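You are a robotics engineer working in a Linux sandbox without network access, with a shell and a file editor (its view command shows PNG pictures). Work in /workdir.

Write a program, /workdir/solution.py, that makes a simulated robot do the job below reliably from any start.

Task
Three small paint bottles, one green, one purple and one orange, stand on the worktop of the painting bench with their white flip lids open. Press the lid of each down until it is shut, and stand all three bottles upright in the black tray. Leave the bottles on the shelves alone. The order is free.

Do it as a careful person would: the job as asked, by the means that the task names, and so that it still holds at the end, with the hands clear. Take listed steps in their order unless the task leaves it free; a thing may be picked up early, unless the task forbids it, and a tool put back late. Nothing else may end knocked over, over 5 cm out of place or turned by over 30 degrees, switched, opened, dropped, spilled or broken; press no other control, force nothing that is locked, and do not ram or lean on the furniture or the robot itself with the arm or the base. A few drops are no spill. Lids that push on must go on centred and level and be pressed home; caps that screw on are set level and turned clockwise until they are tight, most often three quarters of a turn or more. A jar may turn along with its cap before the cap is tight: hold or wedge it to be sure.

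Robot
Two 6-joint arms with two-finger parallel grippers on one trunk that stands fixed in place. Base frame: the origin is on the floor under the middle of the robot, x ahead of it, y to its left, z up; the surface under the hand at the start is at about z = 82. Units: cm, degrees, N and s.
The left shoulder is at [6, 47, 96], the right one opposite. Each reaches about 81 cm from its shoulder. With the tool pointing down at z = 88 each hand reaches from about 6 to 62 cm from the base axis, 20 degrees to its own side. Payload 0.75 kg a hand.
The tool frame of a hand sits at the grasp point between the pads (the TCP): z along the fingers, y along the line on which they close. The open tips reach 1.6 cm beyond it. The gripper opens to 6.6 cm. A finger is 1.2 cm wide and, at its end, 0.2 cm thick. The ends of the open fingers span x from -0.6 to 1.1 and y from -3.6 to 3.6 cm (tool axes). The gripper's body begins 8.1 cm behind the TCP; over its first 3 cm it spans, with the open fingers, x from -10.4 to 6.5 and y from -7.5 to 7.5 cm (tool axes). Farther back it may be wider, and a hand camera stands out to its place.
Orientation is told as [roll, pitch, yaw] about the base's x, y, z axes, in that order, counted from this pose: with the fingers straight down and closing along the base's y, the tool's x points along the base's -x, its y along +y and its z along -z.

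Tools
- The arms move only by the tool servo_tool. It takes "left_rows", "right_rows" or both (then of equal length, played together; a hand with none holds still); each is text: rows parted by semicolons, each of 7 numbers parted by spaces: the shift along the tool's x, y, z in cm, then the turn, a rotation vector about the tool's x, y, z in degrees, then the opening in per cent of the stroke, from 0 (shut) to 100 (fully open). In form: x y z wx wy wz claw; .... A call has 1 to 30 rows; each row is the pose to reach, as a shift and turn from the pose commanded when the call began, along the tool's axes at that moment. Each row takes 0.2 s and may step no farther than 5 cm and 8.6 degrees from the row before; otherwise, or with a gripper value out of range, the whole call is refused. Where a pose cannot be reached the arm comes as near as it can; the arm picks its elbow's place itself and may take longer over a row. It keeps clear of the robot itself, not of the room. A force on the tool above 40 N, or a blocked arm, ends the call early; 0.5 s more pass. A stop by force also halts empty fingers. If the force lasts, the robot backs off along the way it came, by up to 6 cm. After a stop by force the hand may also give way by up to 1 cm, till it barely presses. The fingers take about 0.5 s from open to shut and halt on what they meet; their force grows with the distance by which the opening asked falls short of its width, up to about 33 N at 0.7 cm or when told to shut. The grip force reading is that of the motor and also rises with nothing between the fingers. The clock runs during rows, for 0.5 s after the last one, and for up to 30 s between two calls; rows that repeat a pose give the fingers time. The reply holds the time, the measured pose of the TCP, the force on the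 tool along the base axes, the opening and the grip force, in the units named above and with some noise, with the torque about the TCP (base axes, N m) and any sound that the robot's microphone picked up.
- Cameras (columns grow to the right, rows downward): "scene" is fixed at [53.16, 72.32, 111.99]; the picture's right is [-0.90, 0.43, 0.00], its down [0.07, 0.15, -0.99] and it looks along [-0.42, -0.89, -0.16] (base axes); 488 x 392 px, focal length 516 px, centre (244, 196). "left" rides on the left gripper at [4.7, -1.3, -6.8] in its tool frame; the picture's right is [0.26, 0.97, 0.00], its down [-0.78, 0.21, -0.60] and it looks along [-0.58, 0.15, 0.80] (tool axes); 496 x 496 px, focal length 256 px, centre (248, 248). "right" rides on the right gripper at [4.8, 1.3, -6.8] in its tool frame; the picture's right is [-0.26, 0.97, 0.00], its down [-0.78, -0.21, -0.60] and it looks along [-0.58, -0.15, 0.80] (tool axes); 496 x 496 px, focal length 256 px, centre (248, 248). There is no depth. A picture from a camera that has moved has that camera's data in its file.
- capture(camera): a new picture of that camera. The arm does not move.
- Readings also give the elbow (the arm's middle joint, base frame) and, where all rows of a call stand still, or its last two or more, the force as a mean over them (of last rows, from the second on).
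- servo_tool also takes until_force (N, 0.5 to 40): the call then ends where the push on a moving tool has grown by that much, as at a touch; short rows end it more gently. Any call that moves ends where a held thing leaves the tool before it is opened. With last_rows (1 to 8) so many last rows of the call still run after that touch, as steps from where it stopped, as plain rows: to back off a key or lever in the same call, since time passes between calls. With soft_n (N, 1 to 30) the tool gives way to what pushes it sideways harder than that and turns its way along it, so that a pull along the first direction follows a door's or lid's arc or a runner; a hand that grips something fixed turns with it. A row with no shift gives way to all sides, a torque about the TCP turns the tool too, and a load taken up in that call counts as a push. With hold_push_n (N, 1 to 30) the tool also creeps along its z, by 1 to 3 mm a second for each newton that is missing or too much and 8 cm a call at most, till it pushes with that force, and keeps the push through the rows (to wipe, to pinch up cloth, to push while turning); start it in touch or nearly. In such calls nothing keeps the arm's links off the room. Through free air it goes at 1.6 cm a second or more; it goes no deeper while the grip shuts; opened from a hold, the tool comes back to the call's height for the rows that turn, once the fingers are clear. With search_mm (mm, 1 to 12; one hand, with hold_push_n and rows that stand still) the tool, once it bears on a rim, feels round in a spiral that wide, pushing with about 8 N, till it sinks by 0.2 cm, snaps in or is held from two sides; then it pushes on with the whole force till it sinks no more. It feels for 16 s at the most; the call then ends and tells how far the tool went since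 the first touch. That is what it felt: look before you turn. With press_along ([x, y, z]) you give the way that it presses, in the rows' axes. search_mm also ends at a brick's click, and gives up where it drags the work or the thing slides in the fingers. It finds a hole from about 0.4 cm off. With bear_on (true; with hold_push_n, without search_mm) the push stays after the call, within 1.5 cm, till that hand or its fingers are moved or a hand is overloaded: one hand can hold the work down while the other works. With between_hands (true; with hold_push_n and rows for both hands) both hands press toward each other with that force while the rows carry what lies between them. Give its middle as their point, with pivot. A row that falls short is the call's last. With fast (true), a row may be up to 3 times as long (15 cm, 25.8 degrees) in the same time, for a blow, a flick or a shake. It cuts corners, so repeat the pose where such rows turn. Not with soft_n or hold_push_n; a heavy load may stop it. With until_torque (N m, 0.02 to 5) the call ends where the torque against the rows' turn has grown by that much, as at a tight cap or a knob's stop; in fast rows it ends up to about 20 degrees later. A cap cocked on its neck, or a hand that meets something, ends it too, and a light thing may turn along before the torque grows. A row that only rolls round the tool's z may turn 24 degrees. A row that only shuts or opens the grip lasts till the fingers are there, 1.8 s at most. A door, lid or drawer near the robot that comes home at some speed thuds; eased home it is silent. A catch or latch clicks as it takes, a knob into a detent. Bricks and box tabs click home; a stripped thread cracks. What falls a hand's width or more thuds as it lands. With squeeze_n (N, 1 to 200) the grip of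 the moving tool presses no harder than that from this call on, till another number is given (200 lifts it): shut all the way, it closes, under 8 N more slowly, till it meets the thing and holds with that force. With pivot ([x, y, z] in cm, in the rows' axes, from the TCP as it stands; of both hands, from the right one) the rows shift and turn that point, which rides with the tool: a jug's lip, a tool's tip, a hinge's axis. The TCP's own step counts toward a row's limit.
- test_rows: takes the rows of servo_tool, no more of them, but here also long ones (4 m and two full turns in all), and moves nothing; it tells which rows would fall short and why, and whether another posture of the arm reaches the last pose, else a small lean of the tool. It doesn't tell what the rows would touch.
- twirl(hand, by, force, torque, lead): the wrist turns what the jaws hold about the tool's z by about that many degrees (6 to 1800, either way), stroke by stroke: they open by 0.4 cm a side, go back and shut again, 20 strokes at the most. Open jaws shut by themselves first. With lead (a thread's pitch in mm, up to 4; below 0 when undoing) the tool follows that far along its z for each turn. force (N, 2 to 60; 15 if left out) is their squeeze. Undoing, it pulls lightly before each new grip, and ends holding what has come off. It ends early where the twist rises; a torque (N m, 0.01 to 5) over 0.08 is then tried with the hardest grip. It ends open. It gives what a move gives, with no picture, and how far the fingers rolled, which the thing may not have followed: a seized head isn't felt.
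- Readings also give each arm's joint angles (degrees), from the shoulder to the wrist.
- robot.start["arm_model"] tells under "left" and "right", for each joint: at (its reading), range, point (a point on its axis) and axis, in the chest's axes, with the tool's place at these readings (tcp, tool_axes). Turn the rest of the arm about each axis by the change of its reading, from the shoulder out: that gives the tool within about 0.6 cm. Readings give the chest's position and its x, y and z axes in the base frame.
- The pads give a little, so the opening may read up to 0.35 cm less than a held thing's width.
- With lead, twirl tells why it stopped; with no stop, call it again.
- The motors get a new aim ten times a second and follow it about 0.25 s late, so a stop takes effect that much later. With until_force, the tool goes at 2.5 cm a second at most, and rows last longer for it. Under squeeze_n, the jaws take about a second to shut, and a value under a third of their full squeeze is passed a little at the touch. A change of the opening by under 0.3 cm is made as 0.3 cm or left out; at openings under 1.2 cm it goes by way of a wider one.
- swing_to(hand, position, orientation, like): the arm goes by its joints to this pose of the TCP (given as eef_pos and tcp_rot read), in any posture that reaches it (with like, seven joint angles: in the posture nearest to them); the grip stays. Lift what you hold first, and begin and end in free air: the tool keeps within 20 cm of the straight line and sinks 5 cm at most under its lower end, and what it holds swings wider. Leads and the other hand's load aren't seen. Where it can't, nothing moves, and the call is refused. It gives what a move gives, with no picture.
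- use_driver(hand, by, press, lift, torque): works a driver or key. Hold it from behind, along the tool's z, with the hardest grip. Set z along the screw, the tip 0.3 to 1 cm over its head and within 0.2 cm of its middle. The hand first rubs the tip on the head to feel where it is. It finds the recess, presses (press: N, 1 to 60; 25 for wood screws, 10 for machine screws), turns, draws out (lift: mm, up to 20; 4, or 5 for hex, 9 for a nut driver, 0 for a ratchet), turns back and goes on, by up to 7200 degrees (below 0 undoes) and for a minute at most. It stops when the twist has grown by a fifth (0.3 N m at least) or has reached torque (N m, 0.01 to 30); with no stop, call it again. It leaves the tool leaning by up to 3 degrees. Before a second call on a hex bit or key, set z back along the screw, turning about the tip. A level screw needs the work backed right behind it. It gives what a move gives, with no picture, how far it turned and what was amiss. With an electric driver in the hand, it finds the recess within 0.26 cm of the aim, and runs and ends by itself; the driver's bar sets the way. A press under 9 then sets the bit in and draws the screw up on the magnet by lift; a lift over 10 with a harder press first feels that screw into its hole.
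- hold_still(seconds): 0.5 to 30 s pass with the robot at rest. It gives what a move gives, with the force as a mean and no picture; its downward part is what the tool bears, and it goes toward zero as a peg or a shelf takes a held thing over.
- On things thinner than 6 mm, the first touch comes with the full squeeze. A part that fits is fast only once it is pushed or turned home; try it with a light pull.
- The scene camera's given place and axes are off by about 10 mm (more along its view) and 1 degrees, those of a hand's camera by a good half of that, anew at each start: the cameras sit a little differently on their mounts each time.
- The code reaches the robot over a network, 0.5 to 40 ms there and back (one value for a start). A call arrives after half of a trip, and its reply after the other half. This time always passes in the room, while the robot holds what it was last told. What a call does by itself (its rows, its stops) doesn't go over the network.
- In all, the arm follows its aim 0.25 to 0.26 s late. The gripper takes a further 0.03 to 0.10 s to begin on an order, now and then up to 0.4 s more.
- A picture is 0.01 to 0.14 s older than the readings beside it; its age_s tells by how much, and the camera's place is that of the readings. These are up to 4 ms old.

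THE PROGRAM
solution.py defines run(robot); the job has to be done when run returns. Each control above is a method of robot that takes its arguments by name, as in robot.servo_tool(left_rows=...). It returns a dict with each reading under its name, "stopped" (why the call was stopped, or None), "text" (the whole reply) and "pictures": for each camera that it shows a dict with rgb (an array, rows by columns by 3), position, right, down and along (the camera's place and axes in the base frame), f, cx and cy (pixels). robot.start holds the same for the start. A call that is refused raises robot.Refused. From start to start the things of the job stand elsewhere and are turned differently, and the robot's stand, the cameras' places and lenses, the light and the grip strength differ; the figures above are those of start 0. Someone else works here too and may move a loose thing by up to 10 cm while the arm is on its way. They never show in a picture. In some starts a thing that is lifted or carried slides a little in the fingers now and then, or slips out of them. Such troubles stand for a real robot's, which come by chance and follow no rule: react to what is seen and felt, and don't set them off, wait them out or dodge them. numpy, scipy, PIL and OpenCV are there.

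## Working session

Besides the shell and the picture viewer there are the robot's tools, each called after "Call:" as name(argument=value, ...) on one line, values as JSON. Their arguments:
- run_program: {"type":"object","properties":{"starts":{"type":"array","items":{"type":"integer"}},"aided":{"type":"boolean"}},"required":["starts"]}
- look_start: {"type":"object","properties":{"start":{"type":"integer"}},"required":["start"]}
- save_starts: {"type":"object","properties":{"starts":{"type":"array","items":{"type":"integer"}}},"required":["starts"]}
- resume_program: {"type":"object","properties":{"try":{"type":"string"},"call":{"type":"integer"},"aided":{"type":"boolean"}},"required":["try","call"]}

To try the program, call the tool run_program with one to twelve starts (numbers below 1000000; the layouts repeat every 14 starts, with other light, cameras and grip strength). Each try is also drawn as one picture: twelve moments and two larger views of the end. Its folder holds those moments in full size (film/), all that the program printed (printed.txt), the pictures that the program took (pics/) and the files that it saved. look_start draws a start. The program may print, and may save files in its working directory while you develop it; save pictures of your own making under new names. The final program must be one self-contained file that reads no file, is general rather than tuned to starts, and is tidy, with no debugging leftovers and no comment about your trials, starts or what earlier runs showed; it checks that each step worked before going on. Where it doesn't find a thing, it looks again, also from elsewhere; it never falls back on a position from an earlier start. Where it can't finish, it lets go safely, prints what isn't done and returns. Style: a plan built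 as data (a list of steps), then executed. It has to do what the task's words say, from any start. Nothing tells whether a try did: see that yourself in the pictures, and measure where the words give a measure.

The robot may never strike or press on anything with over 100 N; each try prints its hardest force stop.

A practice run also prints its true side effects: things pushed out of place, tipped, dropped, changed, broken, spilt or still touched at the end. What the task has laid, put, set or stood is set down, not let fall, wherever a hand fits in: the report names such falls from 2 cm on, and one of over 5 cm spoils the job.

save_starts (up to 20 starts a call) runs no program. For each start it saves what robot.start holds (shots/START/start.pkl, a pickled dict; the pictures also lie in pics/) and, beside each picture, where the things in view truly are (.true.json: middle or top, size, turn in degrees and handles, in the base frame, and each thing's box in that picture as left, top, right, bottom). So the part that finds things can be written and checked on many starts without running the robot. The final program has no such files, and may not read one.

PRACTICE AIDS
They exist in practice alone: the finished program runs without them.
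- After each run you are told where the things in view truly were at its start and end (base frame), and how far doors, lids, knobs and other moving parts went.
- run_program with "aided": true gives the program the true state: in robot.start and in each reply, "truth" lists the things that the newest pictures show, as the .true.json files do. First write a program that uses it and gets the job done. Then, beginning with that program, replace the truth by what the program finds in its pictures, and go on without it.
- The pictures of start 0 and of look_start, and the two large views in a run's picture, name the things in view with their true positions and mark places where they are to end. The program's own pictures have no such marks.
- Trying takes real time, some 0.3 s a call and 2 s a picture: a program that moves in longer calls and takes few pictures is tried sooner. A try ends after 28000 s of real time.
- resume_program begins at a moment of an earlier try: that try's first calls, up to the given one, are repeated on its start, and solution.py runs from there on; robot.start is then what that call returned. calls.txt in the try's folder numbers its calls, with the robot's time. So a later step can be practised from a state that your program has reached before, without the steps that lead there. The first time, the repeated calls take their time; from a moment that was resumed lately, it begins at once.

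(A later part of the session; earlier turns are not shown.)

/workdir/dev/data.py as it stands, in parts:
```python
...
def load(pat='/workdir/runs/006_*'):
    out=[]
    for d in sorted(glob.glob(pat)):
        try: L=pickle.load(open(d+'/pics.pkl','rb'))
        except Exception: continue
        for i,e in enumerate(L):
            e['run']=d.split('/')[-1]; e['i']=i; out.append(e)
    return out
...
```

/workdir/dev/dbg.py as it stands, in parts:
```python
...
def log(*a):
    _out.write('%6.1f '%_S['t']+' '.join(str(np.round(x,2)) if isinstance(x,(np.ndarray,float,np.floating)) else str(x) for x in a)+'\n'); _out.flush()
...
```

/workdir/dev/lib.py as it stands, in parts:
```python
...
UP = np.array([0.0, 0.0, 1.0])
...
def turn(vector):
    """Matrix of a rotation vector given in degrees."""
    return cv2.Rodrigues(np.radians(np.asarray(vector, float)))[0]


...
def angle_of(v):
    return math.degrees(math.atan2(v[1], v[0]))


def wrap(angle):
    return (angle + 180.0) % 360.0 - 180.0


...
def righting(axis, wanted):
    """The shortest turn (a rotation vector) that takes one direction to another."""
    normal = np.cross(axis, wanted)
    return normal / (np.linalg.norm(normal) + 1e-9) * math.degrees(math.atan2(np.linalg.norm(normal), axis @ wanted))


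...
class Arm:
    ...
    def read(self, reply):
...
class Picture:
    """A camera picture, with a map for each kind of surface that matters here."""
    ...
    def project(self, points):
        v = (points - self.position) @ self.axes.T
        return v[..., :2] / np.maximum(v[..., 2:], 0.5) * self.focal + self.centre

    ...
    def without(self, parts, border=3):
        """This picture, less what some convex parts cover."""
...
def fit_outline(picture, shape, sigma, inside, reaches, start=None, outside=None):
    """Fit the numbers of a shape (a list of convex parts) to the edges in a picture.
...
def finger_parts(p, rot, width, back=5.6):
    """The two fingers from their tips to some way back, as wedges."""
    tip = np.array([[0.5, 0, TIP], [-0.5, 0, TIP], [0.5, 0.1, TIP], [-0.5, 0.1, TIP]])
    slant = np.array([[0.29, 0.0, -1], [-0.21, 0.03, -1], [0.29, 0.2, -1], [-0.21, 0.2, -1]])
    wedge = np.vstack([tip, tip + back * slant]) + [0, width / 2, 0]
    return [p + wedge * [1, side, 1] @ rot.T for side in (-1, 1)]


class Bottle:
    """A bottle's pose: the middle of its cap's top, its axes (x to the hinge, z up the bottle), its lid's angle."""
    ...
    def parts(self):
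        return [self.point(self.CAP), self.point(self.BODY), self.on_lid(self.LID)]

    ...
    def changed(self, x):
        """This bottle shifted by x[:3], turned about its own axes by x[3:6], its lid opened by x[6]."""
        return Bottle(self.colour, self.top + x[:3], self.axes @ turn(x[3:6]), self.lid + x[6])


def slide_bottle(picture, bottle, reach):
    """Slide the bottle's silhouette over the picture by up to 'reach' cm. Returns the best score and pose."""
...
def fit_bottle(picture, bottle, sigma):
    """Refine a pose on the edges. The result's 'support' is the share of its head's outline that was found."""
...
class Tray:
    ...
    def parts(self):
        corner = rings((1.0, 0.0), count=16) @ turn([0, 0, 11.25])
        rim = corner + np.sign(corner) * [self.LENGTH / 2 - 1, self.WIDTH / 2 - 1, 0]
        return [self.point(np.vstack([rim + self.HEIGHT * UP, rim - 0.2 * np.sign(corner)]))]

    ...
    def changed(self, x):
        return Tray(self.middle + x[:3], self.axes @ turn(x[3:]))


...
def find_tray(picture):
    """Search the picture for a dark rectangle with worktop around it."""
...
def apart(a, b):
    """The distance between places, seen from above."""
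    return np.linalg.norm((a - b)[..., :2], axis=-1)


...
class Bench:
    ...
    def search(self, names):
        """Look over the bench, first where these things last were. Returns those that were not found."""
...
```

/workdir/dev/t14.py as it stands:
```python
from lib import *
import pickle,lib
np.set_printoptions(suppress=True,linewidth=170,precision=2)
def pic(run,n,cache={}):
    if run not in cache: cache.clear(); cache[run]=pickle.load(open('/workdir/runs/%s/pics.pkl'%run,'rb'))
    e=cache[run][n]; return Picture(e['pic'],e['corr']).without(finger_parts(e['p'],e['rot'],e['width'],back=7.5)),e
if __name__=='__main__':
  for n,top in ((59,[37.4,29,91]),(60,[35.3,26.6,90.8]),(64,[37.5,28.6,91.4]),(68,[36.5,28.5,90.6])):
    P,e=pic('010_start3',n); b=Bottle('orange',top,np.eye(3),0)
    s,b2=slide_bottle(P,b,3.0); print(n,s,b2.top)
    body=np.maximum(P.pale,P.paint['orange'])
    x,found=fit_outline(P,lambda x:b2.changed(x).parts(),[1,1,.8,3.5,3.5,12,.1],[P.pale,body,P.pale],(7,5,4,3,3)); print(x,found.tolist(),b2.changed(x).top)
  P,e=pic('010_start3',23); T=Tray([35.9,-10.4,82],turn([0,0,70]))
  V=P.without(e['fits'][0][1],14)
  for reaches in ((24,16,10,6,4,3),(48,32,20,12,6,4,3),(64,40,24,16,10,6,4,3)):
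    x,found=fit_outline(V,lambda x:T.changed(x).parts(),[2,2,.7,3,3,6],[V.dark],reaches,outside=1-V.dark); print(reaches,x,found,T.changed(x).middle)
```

View /workdir/view/a.png

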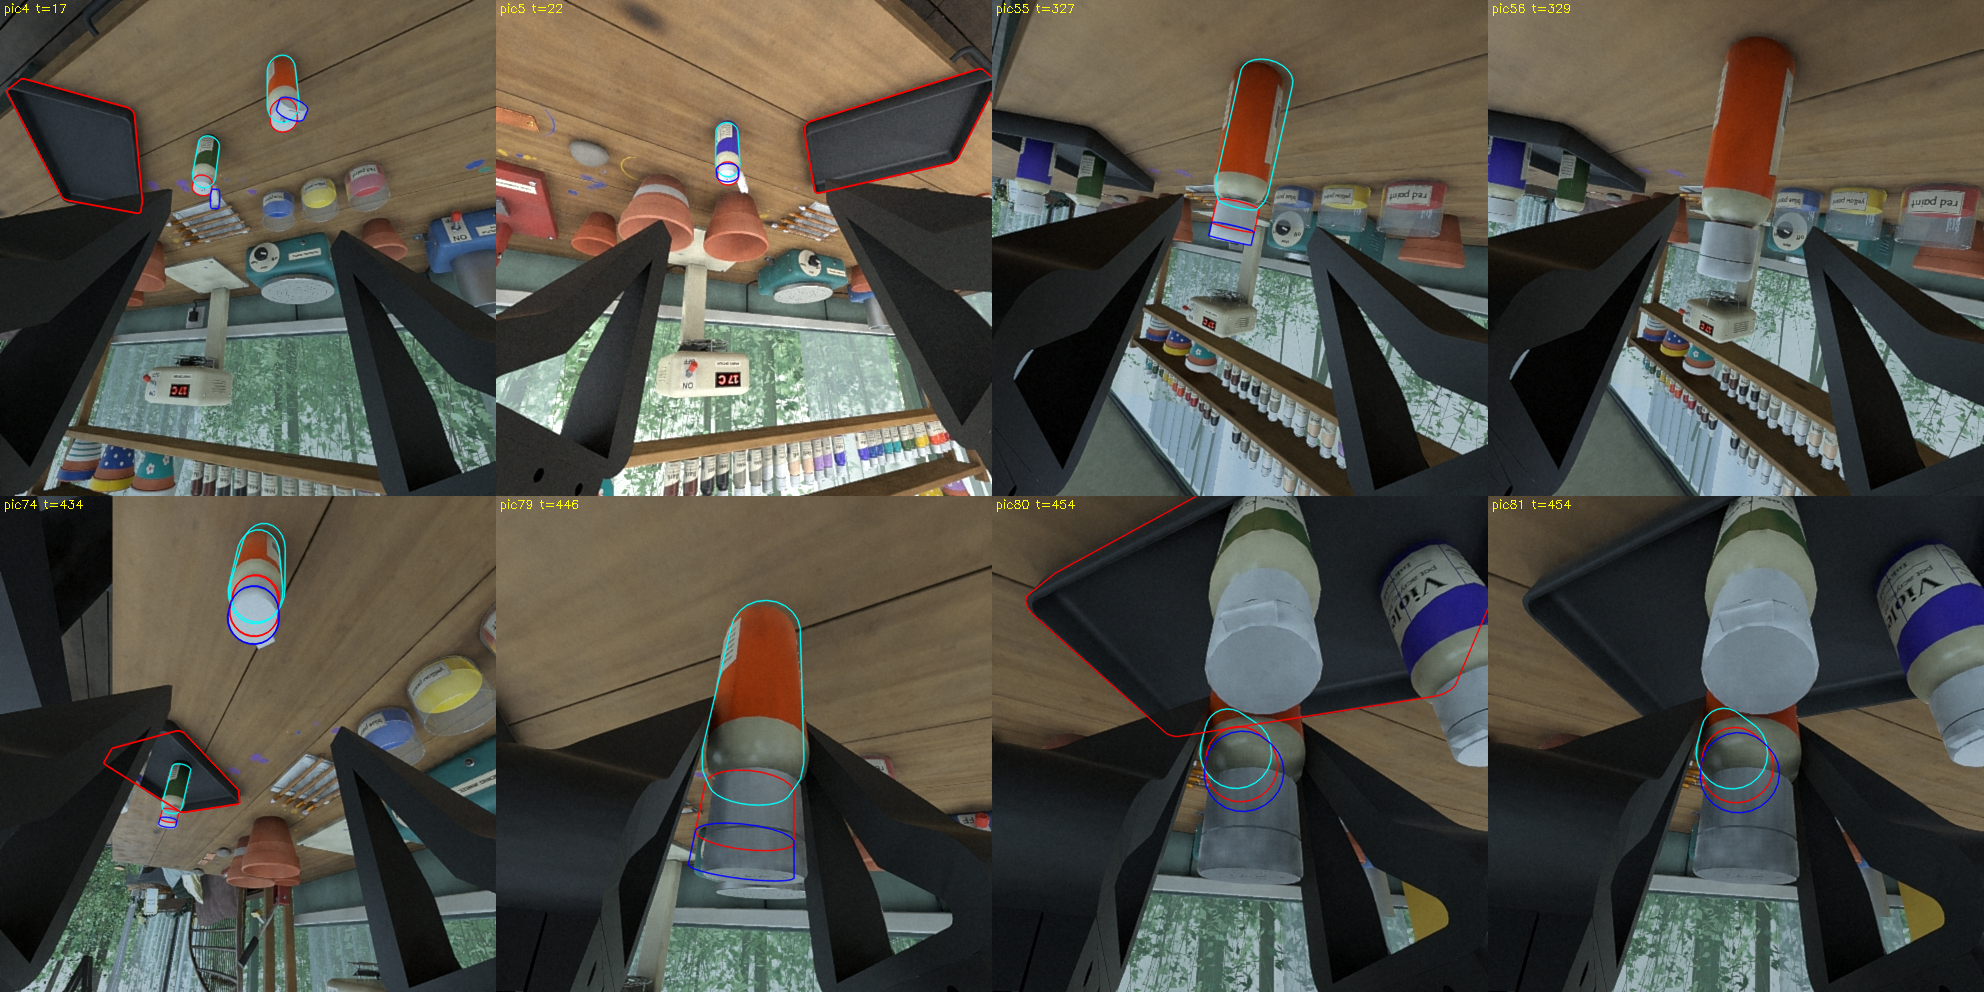

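```bash
cd /workdir/dev; cat > carries.py <<'E'
import sys,glob,re
import numpy as np
def btl(l,p):
    best=None
    for m in re.finditer(r'btl \[(.*?)\] tilt (\d+)',l):
        c=np.array(eval(m[1])); d=np.hypot(*(c[:2]-p[:2]))
        if best is None or d<best[0]: best=(d,c,int(m[2]))
    return best
for d in sorted(sum([glob.glob('/workdir/runs/%s*'%a) for a in sys.argv[1:]],[])):
    try: L=open(d+'/log.txt').read().split('\n')
    except Exception: continue
    for i,l in enumerate(L):
        if '>> pick' in l:
            j=i+1
            while j<len(L) and not re.search('>> (inspect|search)',L[j]): j+=1
            s=d.split('/')[-1]+' '+l.split()[3][0]+' '+l.split('<')[1][:3]+' '+l.split('R(')[1][:-1]+' |'
            for x in L[i:j]:
                m=re.search(r'\. \w \[(.*?)\].* w (\S+)',x)
                if m and 2.7<float(m[2])<3.4:
                    p=np.array(m[1].split(),float); b=btl(x,p)
                    if b: cur=' z%.1f d%.1f t%d'%(b[1][2]-86.5,p[2]-b[1][2],b[2])
                if 'load pic' in x: s+=cur+' m'+re.search(r'match (\S+)',x)[1]+' '+re.sub(' +',' ',re.search(r'slip (\[.*?\])',x)[1])+' |'
                if '!!' in x and 'put_in' in x: s+=' !!'+x.split('put_in_tray')[1]
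            print(s)
E
python carries.py 010 011 012 013 | cut -c1-230
```

```text
010_start1 r pur yaw49 lean10 | z4.3 d1.4 t0 m0.97 [0. 0. 0.62] | z3.8 d1.5 t0 m0.97 [-0.04 0. 0. ] |
010_start1 l ora yaw-22 lean10 | z4.3 d1.2 t0 m0.97 [-0.04 0. 0.62] | z4.3 d1.2 t0 m0.97 [0. 0.05 0. ] |
010_start1 l gre yaw-16 lean10 | z4.4 d1.3 t0 m0.97 [-0.15 0.1 1.25] | z4.1 d1.3 t1 m0.95 [ 0.04 0. -0.62] |
010_start11 l ora yaw-50 lean15 | z2.4 d3.5 t2 m0.94 [-1.89 -0.1 0. ] | z3.9 d3.4 t2 m0.93 [-2.07 0. 0. ] |
010_start11 r pur yaw37 lean10 | z0.1 d1.4 t0 m0.52 [-4.12 -0.4 -1.88] | z0.1 d1.4 t0 m0.64 [-3.82 -0.5 -1.5 ] |
010_start11 l gre yaw-36 lean10 | z4.3 d1.5 t0 m0.97 [0. 0. 0.] | z4.1 d1.3 t0 m0.97 [-0.04 0. 0.62] |
010_start12 r pur yaw25 lean10 | z4.4 d1.4 t0 m0.96 [0.04 0. 1.25] | z3.9 d1.5 t1 m0.95 [0. 0.05 0. ] |
010_start12 l gre yaw47 lean25 | z4.1 d1.9 t1 m0.96 [0. 0. 0.62] | z4.5 d1.3 t5 m0.95 [-0.04 0.05 0.62] |
010_start12 l ora yaw-37 lean10 | z4.3 d1.1 t0 m0.98 [0. 0.05 1.25] | z4.4 d1.3 t1 m0.98 [0.04 0. 0. ] |
010_start13 r pur yaw46 lean10 | z4.3 d1.2 t0 m0.96 [-0.04 0. 1.25] | z4.2 d1.3 t1 m0.97 [ 0.11 -0.1 0. ] |
010_start13 l gre yaw-35 lean15 | z4.3 d1.3 t0 m0.96 [-0.07 0.05 1.25] | z4.1 d1.1 t1 m0.97 [ 0.04 -0.05 0. ] |
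010_start13 l ora yaw-36 lean10 | z4.2 d1.2 t0 m0.97 [0. 0. 0.62] | z4.8 d0.9 t2 m0.96 [-0.07 0.05 0. ] |
010_start3 r pur yaw17 lean10 | z4.4 d1.2 t0 m0.98 [-0.07 0.05 1.25] | z4.1 d1.3 t1 m0.95 [-0.04 0. 0. ] |
010_start3 l gre yaw-119 lean0 | z1.4 d0.5 t90 m0.96 [0.08 0. 0.62] | z1.6 d0.4 t90 m0.93 [0.25 0.25 3.38] |
010_start3 l gre yaw22 lean29 | z1.5 d-0.4 t90 m0.98 [0. 0. 0.] | z1.0 d3.2 t2 m0.6 [ 0.28 -0.55 -7.12] |
010_start3 l gre yaw-33 lean30 | z4.6 d1.5 t0 m0.96 [0. 0. 0.] | z4.6 d1.1 t2 m0.96 [0.04 0. 0. ] |
010_start3 l ora yaw-45 lean55 | !! the orange bottle is not where it was
010_start3 l ora yaw-45 lean55 | !! the orange bottle is not where it was
010_start3 l ora yaw-16 lean50 | !! the orange bottle is not where it was
010_start3 l ora yaw-61 lean40 | z4.6 d0.8 t1 m0.96 [ 0. -0.05 -0.62] | z5.6 d0.6 t2 m0.96 [-0.04 -0.05 0. ] |
010_start9 l ora yaw-125 lean25 | z4.3 d1.7 t1 m0.93 [0. 0. 0.62] | z3.9 d1.7 t3 m0.96 [0. 0. 0.62] |
010_start9 l gre yaw-41 lean10 | z4.2 d1.5 t0 m0.96 [-0.15 0.05 1.25] | z4.2 d1.5 t2 m0.95 [-0.16 0. 0.62] |
010_start9 r pur yaw21 lean10 | z4.2 d1.3 t0 m0.95 [-0.04 0. 0.62] | z4.3 d1.2 t1 m0.94 [-0.26 0.25 1.25] |
013_start100 l ora yaw-48 lean20 | z4.5 d1.2 t0 m0.96 [0. 0. 0.62] | z4.6 d1.1 t1 m0.98 [0. 0. 0.] |
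013_start100 l gre yaw-28 lean10 | z4.5 d1.2 t1 m0.98 [-0.15 0.05 1.25] | z4.6 d1.0 t2 m0.98 [-0.09 0. 0. ] |
013_start100 r pur yaw8 lean10 | z4.4 d1.3 t0 m0.97 [-0.07 0. 0.62] | z4.3 d1.4 t1 m0.95 [ 0.25 -0.35 -1.25] |
013_start102 r gre yaw55 lean35 | z5.0 d1.7 t0 m0.93 [0.04 0. 0. ] | z3.1 d2.0 t2 m0.96 [0. 0. 0.] |
013_start102 l ora yaw-47 lean20 | z4.5 d1.4 t0 m0.97 [-0.04 0. 0.62] | z4.4 d1.4 t1 m0.98 [0. 0. 0.62] | !! no spot for the orange bottle can be reached z4.4 d1.4 t1 m0.98 [0. 0. 0.] |
013_start102 r pur yaw10 lean10 | z4.4 d1.5 t0 m0.97 [-0.15 0.05 1.25] | z4.2 d1.5 t2 m0.96 [0. 0.05 0.62] |
013_start102 r ora yaw63 lean45 | z5.4 d1.1 t1 m0.95 [0. 0. 0.] | z2.5 d1.7 t4 m0.87 [ 0.04 -0.05 -1.25] |
013_start103 r pur yaw45 lean10 | z4.2 d1.4 t1 m0.95 [-0.04 0.1 0. ] | z4.5 d1.3 t1 m0.94 [-0.04 0.05 0. ] |
013_start103 l ora yaw-31 lean10 | z4.5 d1.1 t0 m0.98 [-0.15 0.05 1.25] | z4.3 d1.2 t1 m0.98 [0. 0. 0.62] |
013_start103 l gre yaw-17 lean10 | z4.5 d0.9 t0 m0.98 [0. 0. 1.25] | z4.4 d0.9 t1 m0.97 [0.04 0. 0. ] |
013_start104 r ora yaw66 lean10 | z4.5 d1.1 t1 m0.97 [-0.26 0.15 2.12] | z4.6 d1.1 t2 m0.97 [-0.19 0.1 1.25] |
013_start104 r pur yaw10 lean10 | z4.3 d1.1 t0 m0.96 [0. 0. 0.] | z4.0 d1.2 t1 m0.93 [-0.04 0. 0.62] |
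013_start104 l gre yaw-35 lean25 | z4.3 d1.4 t0 m0.97 [0. 0. 0.62] | z4.0 d1.6 t2 m0.96 [-0.04 0. 0. ] |
013_start105 r pur yaw41 lean10 | z4.4 d1.0 t0 m0.97 [ 0.08 0. -1.88] | z4.4 d1.0 t2 m0.96 [0.04 0. 0.62] |
013_start105 l ora yaw-43 lean10 | z4.3 d1.2 t0 m0.98 [0. 0. 0.62] | z4.2 d1.5 t2 m0.95 [ 0.3 -0.2 -1.25] |
013_start105 l gre yaw-28 lean10 | z4.3 d1.3 t0 m0.97 [ 0. -0.05 0.62] | z4.2 d1.3 t1 m0.97 [-0.12 0. 0. ] |
013_start106 l gre yaw-42 lean10 | z4.1 d1.5 t0 m0.97 [ 0.04 -0.05 0.62] | z4.2 d1.5 t1 m0.97 [-0.04 0. 0.62] |
013_start106 r pur yaw31 lean10 | z4.4 d1.5 t0 m0.97 [0. 0. 0.62] | z3.9 d1.7 t4 m0.95 [ 0.15 -0.1 0. ] |
013_start106 l ora yaw-47 lean55 | !! the orange bottle is not where it was
013_start106 l ora yaw-47 lean55 | !! the orange bottle is not where it was
013_start106 l ora yaw-62 lean45 | z4.1 d2.2 t1 m0.97 [-0.04 0.05 0. ] | !! there is no way to carry the orange bottle z4.1 d2.2 t1 m0.98 [0.11 0. 0. ] |
013_start106 l ora yaw-32 lean20 | z4.2 d1.5 t1 m0.95 [ 0. -0.1 0.62] | z4.3 d1.3 t5 m0.65 [ -3.53 1. -46.12] | !! the spot in the tray is not free z4.3 d1.3 t5 m0.65 [ -3.53 1.05 -45.5 ] |
013_start106 l ora yaw47 lean32 | z1.0 d0.6 t90 m1.0 [0. 0. 0.] | z3.1 d1.2 t4 m0.71 [ 0.13 0.45 -1.75] |
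013_start106 l ora yaw-28 lean10 | z4.0 d1.4 t0 m0.97 [ 0.19 -0.15 0. ] | z4.4 d1.5 t1 m0.96 [ 0. -0.05 0. ] |
013_start3 l gre yaw-47 lean35 | z4.8 d1.1 t1 m0.93 [ 0.04 -0.1 -0.62] | z4.4 d0.9 t1 m0.96 [0. 0. 0.] |
013_start3 r pur yaw18 lean10 | z4.5 d1.3 t0 m0.98 [-0.11 0.1 1.25] | z4.4 d1.3 t2 m0.93 [ 0.11 -0.05 -0.62] |
013_start3 l ora yaw-61 lean35 | z4.5 d0.8 t1 m0.95 [ 0.04 -0.05 -0.62] | z5.5 d0.2 t1 m0.96 [ 0.04 -0.05 -0.62] |
```

```bash
cd /workdir/dev; cat > jumps.py <<'E'
import sys,pickle,glob
import numpy as np
for d in sorted(sum([glob.glob('/workdir/runs/%s*'%a) for a in sys.argv[1:]],[])):
    try: L=pickle.load(open(d+'/pics.pkl','rb'))
    except Exception: continue
    last={}; s=''
    for n,e in enumerate(L):
        for t in e.get('truth') or []:
            if 'centre' in t and 'size' in t and (abs(t['size'][0]-22)<.1 or abs(t['size'][2]-9.1)<.05) and t['centre'][2]<100:
                c=np.array(t['centre']); k=t['name']
                if abs(t['size'][0]-22)<.1:
                    if k in last and np.hypot(*(c-last[k])[:2])>0.4: s+=' tray pic%d %s>%s'%(n,last[k],c)
                    last[k]=c
                elif abs(c[2]-86.5)<0.15:
                    old=last.setdefault('b',[]); dd=[np.hypot(*(c-o)[:2]) for o in old]
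                    if dd and min(dd)<12:
                        j=int(np.argmin(dd))
                        if min(dd)>1.6 and n>6: s+=' btl pic%d %s>%s'%(n,old[j],c)
                        if min(dd)<1.6: old[j]=c; continue
                    old.append(c)
    print(d.split('/')[-1],s)
E
python jumps.py 005 006 007 008 009 010 011 012 013
```

```text
006_start1 
006_start13 
006_start2 
006_start4 
006_start6 
006_start9 
007_start0 
007_start4  btl pic25 [ 49.9 -40.   86.5]>[ 50.4 -42.1  86.5]
008_start10 
008_start3  btl pic154 [ 48.7 -33.5  86.6]>[ 52.6 -40.9  86.5]
008_start4 
008_start5 
008_start7 
008_start8  btl pic31 [36.2 28.4 86.5]>[34.9 30.  86.5]
009_start3 
009_start8 
010_start1 
010_start11 
010_start12 
010_start13 
010_start3  btl pic38 [44.2  8.6 86.5]>[34.9 13.2 86.5]
010_start9 
011_start101 
011_start11 
011_start111 
011_start12 
011_start13 
011_start3 
012_start11 
012_start111 
012_start12 
012_start3 
013_start100 
013_start102  tray pic57 [ 35.8 -14.9  83.2]>[ 35.5 -15.7  83.2]
013_start103 
013_start104 
013_start105 
013_start106  tray pic80 [35.4 -3.  83.2]>[34.7 -3.8 83.2] btl pic91 [35.4 29.9 86.5]>[38.2 30.3 86.5]
013_start3 
```

```bash
cd /workdir/runs; ls 013_start106 013_start106/* | head -30; grep -v find_ 008_start3/log.txt | grep -v '   \. ' | grep -B12 -A3 'pic154 ' | cut -c1-170; cd ../dev; grep -v find_ ../runs/010_start11/log.txt | grep -A32 '>> pick  right' | cut -c1-190
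```

```text
013_start106/calls.txt
013_start106/film.png
013_start106/log.txt
013_start106/pics.pkl
013_start106/printed.txt
013_start106/solution.py

013_start106:
calls.txt
film
film.png
log.txt
pics
pics.pkl
printed.txt
solution.py

013_start106/film:
00_0s.png
01_25s.png
02_53s.png
03_85s.png
04_113s.png
05_144s.png
06_183s.png
07_232s.png
08_291s.png
09_389s.png
10_485s.png
11_595s.png
 790.4 >> make_ready  orange
 790.4 >> inspect  orange
 795.5    track  pic148 orange 3.0 -> <orange [ 52.  -43.8  83.3] h18 lid-0 tilt90> 0.0s
 795.5 >> stand_up  <orange [ 52.  -43.8  83.3] h18 lid-0 tilt90>
 795.5    stand_up  <orange [ 52.  -43.8  83.3] h18 lid-0 tilt90> -> (right R(yaw-72 lean32)) 0.1s
 795.5 >> pick  right <orange [ 52.  -43.8  83.3] h18 lid-0 tilt90> R(yaw-72 lean32)
 802.4    track  pic149 orange 3.0 -> <orange [ 52.2 -45.2  83.9] h22 lid-0 tilt90> 0.0s
 805.0    track  pic150 orange 1.5 -> <orange [ 52.1 -45.2  84.3] h21 lid0 tilt90> 0.0s
 812.6    load pic152 slip [-0.04  0.    0.  ] match 1.0 <orange [ 52.2 -45.2  88.7] h21 lid0 tilt90>
 819.3    load pic153 slip [-0.04  0.    1.25] match 0.87 <orange [ 50.8 -42.3  93.4] h-9 lid0 tilt2>
 819.3 >> set_down  [ 50.9 -42.2  82. ] R(yaw-68 lean59)
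 829.1 >> inspect  orange
 832.5    track  pic154 orange 3.0 -> <orange [ 52.3 -40.7  90.8] h32 lid-0 tilt0> 0.0s
 832.5 >> shut_lid  orange
 832.5 >> put_in_tray  orange
 832.5 >> carry  <orange [ 52.3 -40.7  90.8] h32 lid-0 tilt0> 
 162.9 >> pick  right <purple [ 43.3 -19.3  91.2] h-13 lid0 tilt0> R(yaw37 lean10)
 165.3       . r [ 42.19 -20.14  95.83] [0.2, -9.8, 36.2] w 5.15 f [1.2, 0.3, 5.0]  lid -0.0 btl [43.2, -19.4, 86.5] tilt 0 h -16.0 
 165.3    track  pic24 purple 3.0 -> <purple [ 43.4 -19.3  91.3] h-15 lid0 tilt0> 0.0s
 167.0       . r [ 42.74 -19.8   92.09] [0.0, -10.1, 36.4] w 5.15 f [0.7, 1.5, 6.3]  lid -0.0 btl [43.2, -19.4, 86.5] tilt 0 h -16.0 
 167.0    track  pic25 purple 1.5 -> <purple [ 43.5 -19.3  91.2] h-16 lid-0 tilt0> 0.0s
 169.1       . r [ 43.4  -19.33  88.01] [0.0, -10.0, 36.4] w 5.15 f [-1.2, 0.1, 5.8]  lid -0.0 btl [43.2, -19.4, 86.5] tilt 0 h -16.0 
 171.1       . r [ 43.45 -19.37  87.99] [0.1, -10.0, 36.6] w 3.07 f [0.9, 0.2, 7.5]  lid -0.0 btl [43.3, -19.5, 86.6] tilt 0 h -16.0 
 173.4       . r [ 43.59 -19.33  92.5 ] [0.2, -9.8, 36.3] w 2.46 f [9.6, 6.0, -5.0]  lid -0.0 btl [43.1, -19.4, 86.7] tilt 2 h -8.0 
 173.4    load pic27 slip [-4.12 -0.4  -1.88] match 0.52 <purple [ 43.3 -19.5  91.6] h-17 lid-0 tilt2>
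 177.1       . r [37.47 -8.14 95.91] [0.1, -8.0, 65.8] w 2.46 f [-8.9, -12.7, -1.9]  lid 0.0 btl [37.0, -8.6, 90.0] tilt 3 h 21.0 lid -0.0 btl [37.7, -1.7, 86.9] tilt 0 h 22.0 
 177.1    load pic28 slip [-3.82 -0.5  -1.5 ] match 0.64 <purple [37.3 -8.5 95.3] h13 lid-0 tilt1>
 177.1    track  pic28 orange 2.0 -> None 0.0s
 177.1    record_tray  pic28 <tray [37.8 -1.6 82.1] 83 s0.92> -> None 0.0s
 177.1    clear_in_tray  pic28 [37.3 -8.3 82.4] -> True 0.0s
 177.1 >> set_down  [37.3 -8.3 82.4] R(yaw66 lean9)
 179.6       . r [37.43 -7.82 93.  ] [-0.1, -8.4, 66.0] w 2.46 f [1.0, 1.3, 5.6]  lid 0.0 btl [37.0, -8.2, 87.1] tilt 2 h 21.0 lid -0.0 btl [37.7, -1.7, 86.9] tilt 0 h 22.0 
 181.3       . r [37.63 -7.4  92.87] [-0.3, -10.3, 66.3] w 2.46 f [6.9, 9.3, 20.0]  lid -0.0 btl [37.2, -8.0, 87.0] tilt 5 h 21.0 lid -0.0 btl [37.7, -1.7, 86.9] tilt 0 h 22.0 
 183.7       . r [37.63 -7.42 92.88] [-0.3, -10.3, 66.3] w 5.15 f [6.0, 5.7, 2.5]  lid -0.0 btl [36.9, -8.2, 86.9] tilt 0 h 21.0 lid -0.0 btl [37.7, -1.7, 86.9] tilt 0 h 22.0 
 186.0 >> confirm  purple
 186.0 >> inspect  purple
 189.4    track  pic29 purple 3.0 -> <purple [36.9 -8.3 91.8] h31 lid-0 tilt0> 0.0s
 189.4 >> make_ready  green
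 189.4 >> inspect  green
 197.7    track  pic30 green 3.0 -> <green [49.6 15.2 91.1] h134 lid98 tilt0> 0.8s
 197.7 >> shut_lid  green
 197.7 >> fold  <green [49.6 15.2 91.1] h134 lid98 tilt0>
 197.7    fold  <green [49.6 15.2 91.1] h134 lid98 tilt0> -> (left ([180  35   0] 28.0)) 0.1s
 201.7       . l [45.43 19.65 98.78] [0.4, -35.4, -46.2] w 4.77 f [13.6, -8.4, 0.2]  lid 100.0 btl [49.1, 15.4, 86.5] tilt 0 h 135.0 
 201.7    track  pic31 green 3.0 -> <green [49.4 14.9 91. ] h138 lid88 tilt0> 0.1s
 202.9       . l [44.95 18.82 98.51] [0.2, -35.4, -42.3] w 4.77 f [3.8, -2.1, 4.1]  lid 100.0 btl [49.1, 15.4, 86.5] tilt 0 h 135.0 
 202.9    track  pic32 green 3.0 -> <green [49.5 14.6 91.2] h133 lid99 tilt0> 0.1s
 204.8       . l [46.94 17.3  94.81] [0.2, -34.6, -46.3] w 4.77 f [-12.1, 6.2, -0.5]  lid 100.0 btl [49.1, 15.4, 86.5] tilt 0 h 135.0 
 204.8    track  pic33 green 1.5 -> <green [49.3 14.6 91.3] h135 lid100 tilt0> 0.1s
```

```bash
cd /workdir/dev; cat > t17.py <<'E'
from lib import *
import pickle,glob,sys
np.set_printoptions(suppress=True,linewidth=170,precision=1)
out=[]
for d in sorted(glob.glob('/workdir/runs/013*')+glob.glob('/workdir/runs/010*')):
    L=pickle.load(open(d+'/pics.pkl','rb'))
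    for n,e in enumerate(L):
        if n<4 or not any(f[0]=='find_tray' for f in e['fits']): continue
        P=Picture(e['pic'],e['corr']).without(finger_parts(e['p'],e['rot'],e['width'],back=7.5))
        T=find_tray(P); tr=[t for t in e['truth'] if 'centre' in t and 'size' in t and abs(t['size'][0]-22)<.1]
        if not T or not tr: continue
        c=np.array(tr[0]['centre']); v=T.middle-P.position; dist=np.linalg.norm(v); el=math.degrees(math.asin(-v[2]/dist))
        R=turn(righting(T.axes[:,2],UP)); m=e['p']+R@(T.middle-e['p'])
        out.append((dist,el,apart(T.middle,c),apart(m,c),T.middle[2]-82,m[2]-82,np.linalg.norm(righting(T.axes[:,2],UP)),(angle_of(T.axes[:,0])-tr[0]['yaw']+90)%180-90))
o=np.array(out); pickle.dump(o,open('/tmp/o.pkl','wb'))
for lo,hi in ((0,27),(27,33),(33,39),(39,45),(45,99)):
    s=o[(o[:,0]>=lo)&(o[:,0]<hi)]
    if len(s): print(lo,hi,len(s),'el',s[:,1].mean().round(),'err mean/max',s[:,2].mean().round(1),s[:,2].max().round(1),'corrected',s[:,3].mean().round(1),s[:,3].max().round(1),'z',np.abs(s[:,4]).mean().round(1),np.abs(s[:,5]).mean().round(1),'tilt',s[:,6].mean().round(1),'yaw',np.abs(s[:,7]).mean().round(1),np.abs(s[:,7]).max().round(1))
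print(o[np.argsort(-o[:,2]/o[:,0])[:12]])
E
python t17.py
```

```text
0 27 15 el 64.0 err mean/max 0.9 1.6 corrected 0.6 1.4 z 0.4 0.3 tilt 2.9 yaw 2.1 5.2
27 33 18 el 58.0 err mean/max 0.9 1.7 corrected 0.6 1.5 z 0.4 0.3 tilt 2.5 yaw 2.4 6.2
33 39 14 el 55.0 err mean/max 1.5 2.5 corrected 0.8 2.4 z 0.5 0.3 tilt 4.3 yaw 3.0 5.8
39 45 8 el 47.0 err mean/max 1.9 2.9 corrected 1.1 1.7 z 0.9 0.4 tilt 3.6 yaw 2.2 3.2
45 99 19 el 39.0 err mean/max 1.9 5.5 corrected 1.6 5.9 z 0.9 0.4 tilt 3.2 yaw 1.2 4.5
[[48.5 27.2  5.5  5.9  0.7 -0.4  4.7  1. ]
 [47.5 27.6  4.9  4.9  0.7 -0.7  4.   1.9]
 [41.8 49.2  2.9  1.7  0.2 -0.7  2.9  2.8]
 [37.5 60.8  2.5  0.2 -0.2 -0.1  5.  -3.2]
 [41.9 49.2  2.8  1.5  0.1 -0.8  3.1  2.9]
 [40.2 53.3  2.7  1.5 -0.1 -0.1  2.4  3.1]
 [27.1 60.8  1.7  1.5 -0.8 -0.5  1.9 -0.9]
 [25.8 69.8  1.6  0.4 -0.5 -0.3  4.5 -4.1]
 [51.4 36.6  3.1  2.2  1.7 -0.5  5.3  1. ]
 [51.2 36.5  3.1  2.1  1.6 -0.5  5.1  1.3]
 [40.8 50.8  2.4  0.4  0.6 -0.5  5.3 -3.2]
 [37.3 62.5  2.1  0.6 -0.4 -0.2  5.1 -5.8]]
```

```bash
cd /workdir/dev; cat > t18.py <<'E'
from t14 import *
for run,n,top in (('013_start106',55,[35.1,31.1,91.4]),('013_start106',56,[35.4,31,91.5]),('013_start106',62,[35.3,31,91.5]),('013_start106',68,[35.6,30.3,91.8]),('013_start106',77,[35.4,29.3,91.3])):
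    P,e=pic(run,n); b=Bottle('orange',top,np.eye(3),0)
    s,b2=slide_bottle(P,b,1.5); print(n,s,b2.top)
    body=np.maximum(P.pale,P.paint['orange'])
    x,found=fit_outline(P,lambda x:b2.changed(x).parts(),[1,1,.8,3.5,3.5,12,.1],[P.pale,body,P.pale],(7,5,4,3,3)); f=fit_bottle(P,b2,[1,1,.8,3.5,3.5,12,.1]); print(x,found.round().tolist(),b2.changed(x).top,f.support,f.merit)
E
python t18.py; cat t11.py; cat data.py
```

```text
55 17.987276 [35.26 30.91 91.78]
[ 0.1   0.11 -0.23 -3.75 -0.36  3.95  0.  ] [[19.0, 16.0], [129.0, 79.0], [28.0, 23.0]] [35.36 31.02 91.54] 0.77612268358469 6.073786862368819
56 20.904398 [35.18 30.63 91.34]
[-0.09  0.49  0.   -3.82  0.18  4.54  0.01] [[24.0, 11.0], [174.0, 103.0], [37.0, 21.0]] [35.09 31.12 91.34] 0.49387947400531546 1.3806439367408807
62 20.399235 [35.06 30.69 91.46]
[-0.04  0.55 -0.17 -4.61 -0.57 -1.68  0.01] [[26.0, 11.0], [173.0, 91.0], [37.0, 22.0]] [35.02 31.24 91.29] 0.5044498220885821 0.6971545105803151
68 16.266582 [35.31 30.41 91.61]
[ 0.1   0.05  0.02 -3.21  0.4   2.3   0.  ] [[25.0, 23.0], [155.0, 123.0], [38.0, 37.0]] [35.41 30.46 91.63] 0.9114782539911598 9.406746988509196
77 10.695517 [35.42 29.42 91.3 ]
[ 0.1   0.14  0.02 -4.03  0.4  -2.91 -0.  ] [[17.0, 16.0], [114.0, 98.0], [47.0, 33.0]] [35.53 29.56 91.32] 0.7321900706202513 5.876811129040631
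from lib import *
import pickle,time,sys
np.set_printoptions(suppress=True,linewidth=170,precision=1)
L=pickle.load(open('/tmp/layouts.pkl','rb'))
class R: pass
def setup(n):
    r=R(); r.start=pickle.load(open('/workdir/shots/%d/start.pkl'%n,'rb'))
    J=Job(r); B=J.bench; B.free[:]=10
    bs=[t for t in L[n] if 'bottle' in t[0] and t[1][2]<88]; tr=[t for t in L[n] if 'tray' in t[0]][0]
    B.tray=Tray([*tr[1][:2],82],turn([0,0,tr[3]]))
    for c,t in zip(('green','purple','orange'),bs): B.bottles[c]=Bottle(c,[*t[1][:2],91.1],turn([0,0,t[3]+90]),100)
    return J,B,J.planner
def fake(h,b,rot):
    h.p,h.rot=grasp_pose(b,rot); ld=Load.__new__(Load); ld.hand=h; ld.pose=b.moved(h.rot.T,h.p,np.zeros(3)); h.p=h.p+4.2*UP; return ld
if __name__=='__main__':
  for n in range(14):
    J,B,P=setup(n); s=''; t0=time.time()
    for c in sorted(COLOURS,key=lambda c:apart(B.bottles[c].top,B.tray.middle)):
        b=B.bottles[c]
        while b.lid>LID_PRESSABLE:
            h,(pinch,stroke)=P.fold(b); b.lid-=stroke; s+=' %s%s%.0f'%(h.side[0],pinch,stroke)
        h,rot=P.press(b); s+=' P%.0f'%math.degrees(math.acos(min(1,-rot[2,2]))); b.lid=0
        h,rot=P.carry(b,P.tray_spots); lean=round(math.degrees(math.acos(min(1,-rot[2,2])))); spot,rot2=P.drop(h,b,rot,P.tray_spots)[1]
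        Q=P.route(fake(h,b,rot),spot,rot2)
        s+=' %s%d %s n%d |'%(h.side[0],lean,((spot-B.tray.middle)@B.tray.axes)[:2],len(Q)); b.top=spot+9.1*UP
    print(n,s,'%.1fs'%(time.time()-t0))
import pickle,glob,numpy as np,cv2
def load(pat='/workdir/runs/006_*'):
    out=[]
    for d in sorted(glob.glob(pat)):
        try: L=pickle.load(open(d+'/pics.pkl','rb'))
        except Exception: continue
        for i,e in enumerate(L):
            e['run']=d.split('/')[-1]; e['i']=i; out.append(e)
    return out
def sheet(ims,out='/workdir/view/a.png',cols=6):
    h=max(i.shape[0] for i in ims); w=max(i.shape[1] for i in ims)
    ims=[cv2.copyMakeBorder(i,0,h-i.shape[0],0,w-i.shape[1],0) for i in ims]
    while len(ims)%cols: ims.append(ims[0]*0)
    cv2.imwrite(out,np.vstack([np.hstack(ims[i:i+cols]) for i in range(0,len(ims),cols)])[:,:,::-1])
def label(im,t):
    im=np.ascontiguousarray(im); cv2.putText(im,t,(3,12),0,0.4,(255,255,0),1); return im
def draw(P,b,half=75,zoom=2,text='',extra=None):
    c=np.int32(P.project(b.point([0,0,-1.0])))
    M=np.array([[zoom,0,(half-c[0])*zoom],[0,zoom,(half-c[1])*zoom]],float)
    im=cv2.warpAffine(np.uint8(np.clip(P.rgb*(0.6+0.4*P.clear[:,:,None]),0,255)),M,(2*half*zoom,)*2,flags=cv2.INTER_CUBIC)
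    for part,col in zip(b.parts(),((255,0,0),(0,255,255),(0,0,255))):
        px=P.project(part)*zoom+M[:,2]
        cv2.polylines(im,[np.int32(cv2.convexHull(np.float32(px))*16)],True,col,1,cv2.LINE_AA,4)
    return label(im,text)
```

```bash
cd /workdir/dev; cat > mkset.py <<'E'
# pictures in which a standing bottle was tracked, with its truth
from lib import *
import pickle,glob,re
out=[]
for d in sorted(glob.glob('/workdir/runs/013*')+glob.glob('/workdir/runs/012*')+glob.glob('/workdir/runs/010*')):
    L=pickle.load(open(d+'/pics.pkl','rb')); k=0
    for l in open(d+'/log.txt'):
        m=re.search(r'track  pic(\d+) (\w+) 3.0 -> <\w+ \[(.*?)\] h(\S+) lid(\S+) tilt0',l)
        if not m: continue
        e=L[int(m[1])]; top=np.array(m[3].split(),float)
        bs=[t for t in e['truth'] if 'bottle' in t['name'] and t['centre'][2]<88 and apart(np.array(t['centre']),top)<2.5]
        ls=[t for t in e['truth'] if 'flip lid' in t['name'] and apart(np.array(t['pivot']),top)<3.5]
        if len(bs)!=1 or len(ls)!=1: continue
        k+=1
        if ls[0]['now']<5 and k%3: continue
        out.append(dict(run=d.split('/')[-1],n=int(m[1]),colour=m[2],top=top,h=wrap(bs[0]['yaw']+90),lid=ls[0]['now'],e={k:e[k] for k in ('pic','corr','p','rot','width')}))
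print(len(out)); pickle.dump(out,open('/tmp/set.pkl','wb'))
E
python mkset.py; cat > t19.py <<'E'
from lib import *
import pickle
S=pickle.load(open('/tmp/set.pkl','rb')); res=[]
def shade(P,b):
    mask=np.zeros(P.clear.shape,np.uint8)
    for v,part in ((1,b.parts()[2]),(2,b.parts()[0])): cv2.fillConvexPoly(mask,np.int32(cv2.convexHull(np.float32(P.project(part)))),v)
    a,c=P.rgb[mask==1,1],P.rgb[mask==2,1]
    return (np.percentile(a,90)/np.percentile(c,90) if len(a)>30 else 1.0)
for s in S:
    if s['lid']<20: continue
    e=s['e']; P=Picture(e['pic'],e['corr']).without(finger_parts(e['p'],e['rot'],e['width'],back=7.5))
    b=Bottle(s['colour'],s['top'],turn([0,0,s['h']]),s['lid']); b=fit_bottle(P,slide_bottle(P,b,1.0)[1],[1,1,.8,3.5,3.5,3,2])
    res.append((shade(P,b),s['run'],s['n'],s['lid']))
res.sort(); print(len(res)); print([(round(float(r[0]),2),)+r[1:] for r in res[:25]])
E
python t19.py
```

```text
341
294
[(0.78, '012_start111', 8, 100.0), (0.85, '013_start100', 23, 100.0), (0.86, '013_start100', 7, 100.0), (0.88, '012_start111', 7, 100.0), (0.89, '013_start104', 7, 100.0), (0.89, '010_start9', 19, 100.0), (0.9, '013_start104', 13, 42.3), (0.9, '013_start102', 22, 100.0), (0.9, '010_start11', 6, 100.0), (0.9, '010_start11', 23, 42.2), (0.9, '012_start11', 28, 100.0), (0.9, '012_start111', 19, 100.0), (0.9, '013_start102', 39, 100.0), (0.9, '012_start11', 19, 100.0), (0.91, '013_start106', 7, 100.0), (0.91, '013_start106', 13, 48.2), (0.91, '013_start106', 50, 80.2), (0.91, '012_start111', 28, 100.0), (0.91, '012_start12', 7, 100.0), (0.91, '012_start11', 34, 44.2), (0.92, '013_start100', 31, 50.4), (0.92, '013_start103', 28, 54.0), (0.92, '012_start11', 8, 100.0), (0.92, '012_start11', 13, 77.5), (0.93, '012_start12', 15, 100.0)]
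```

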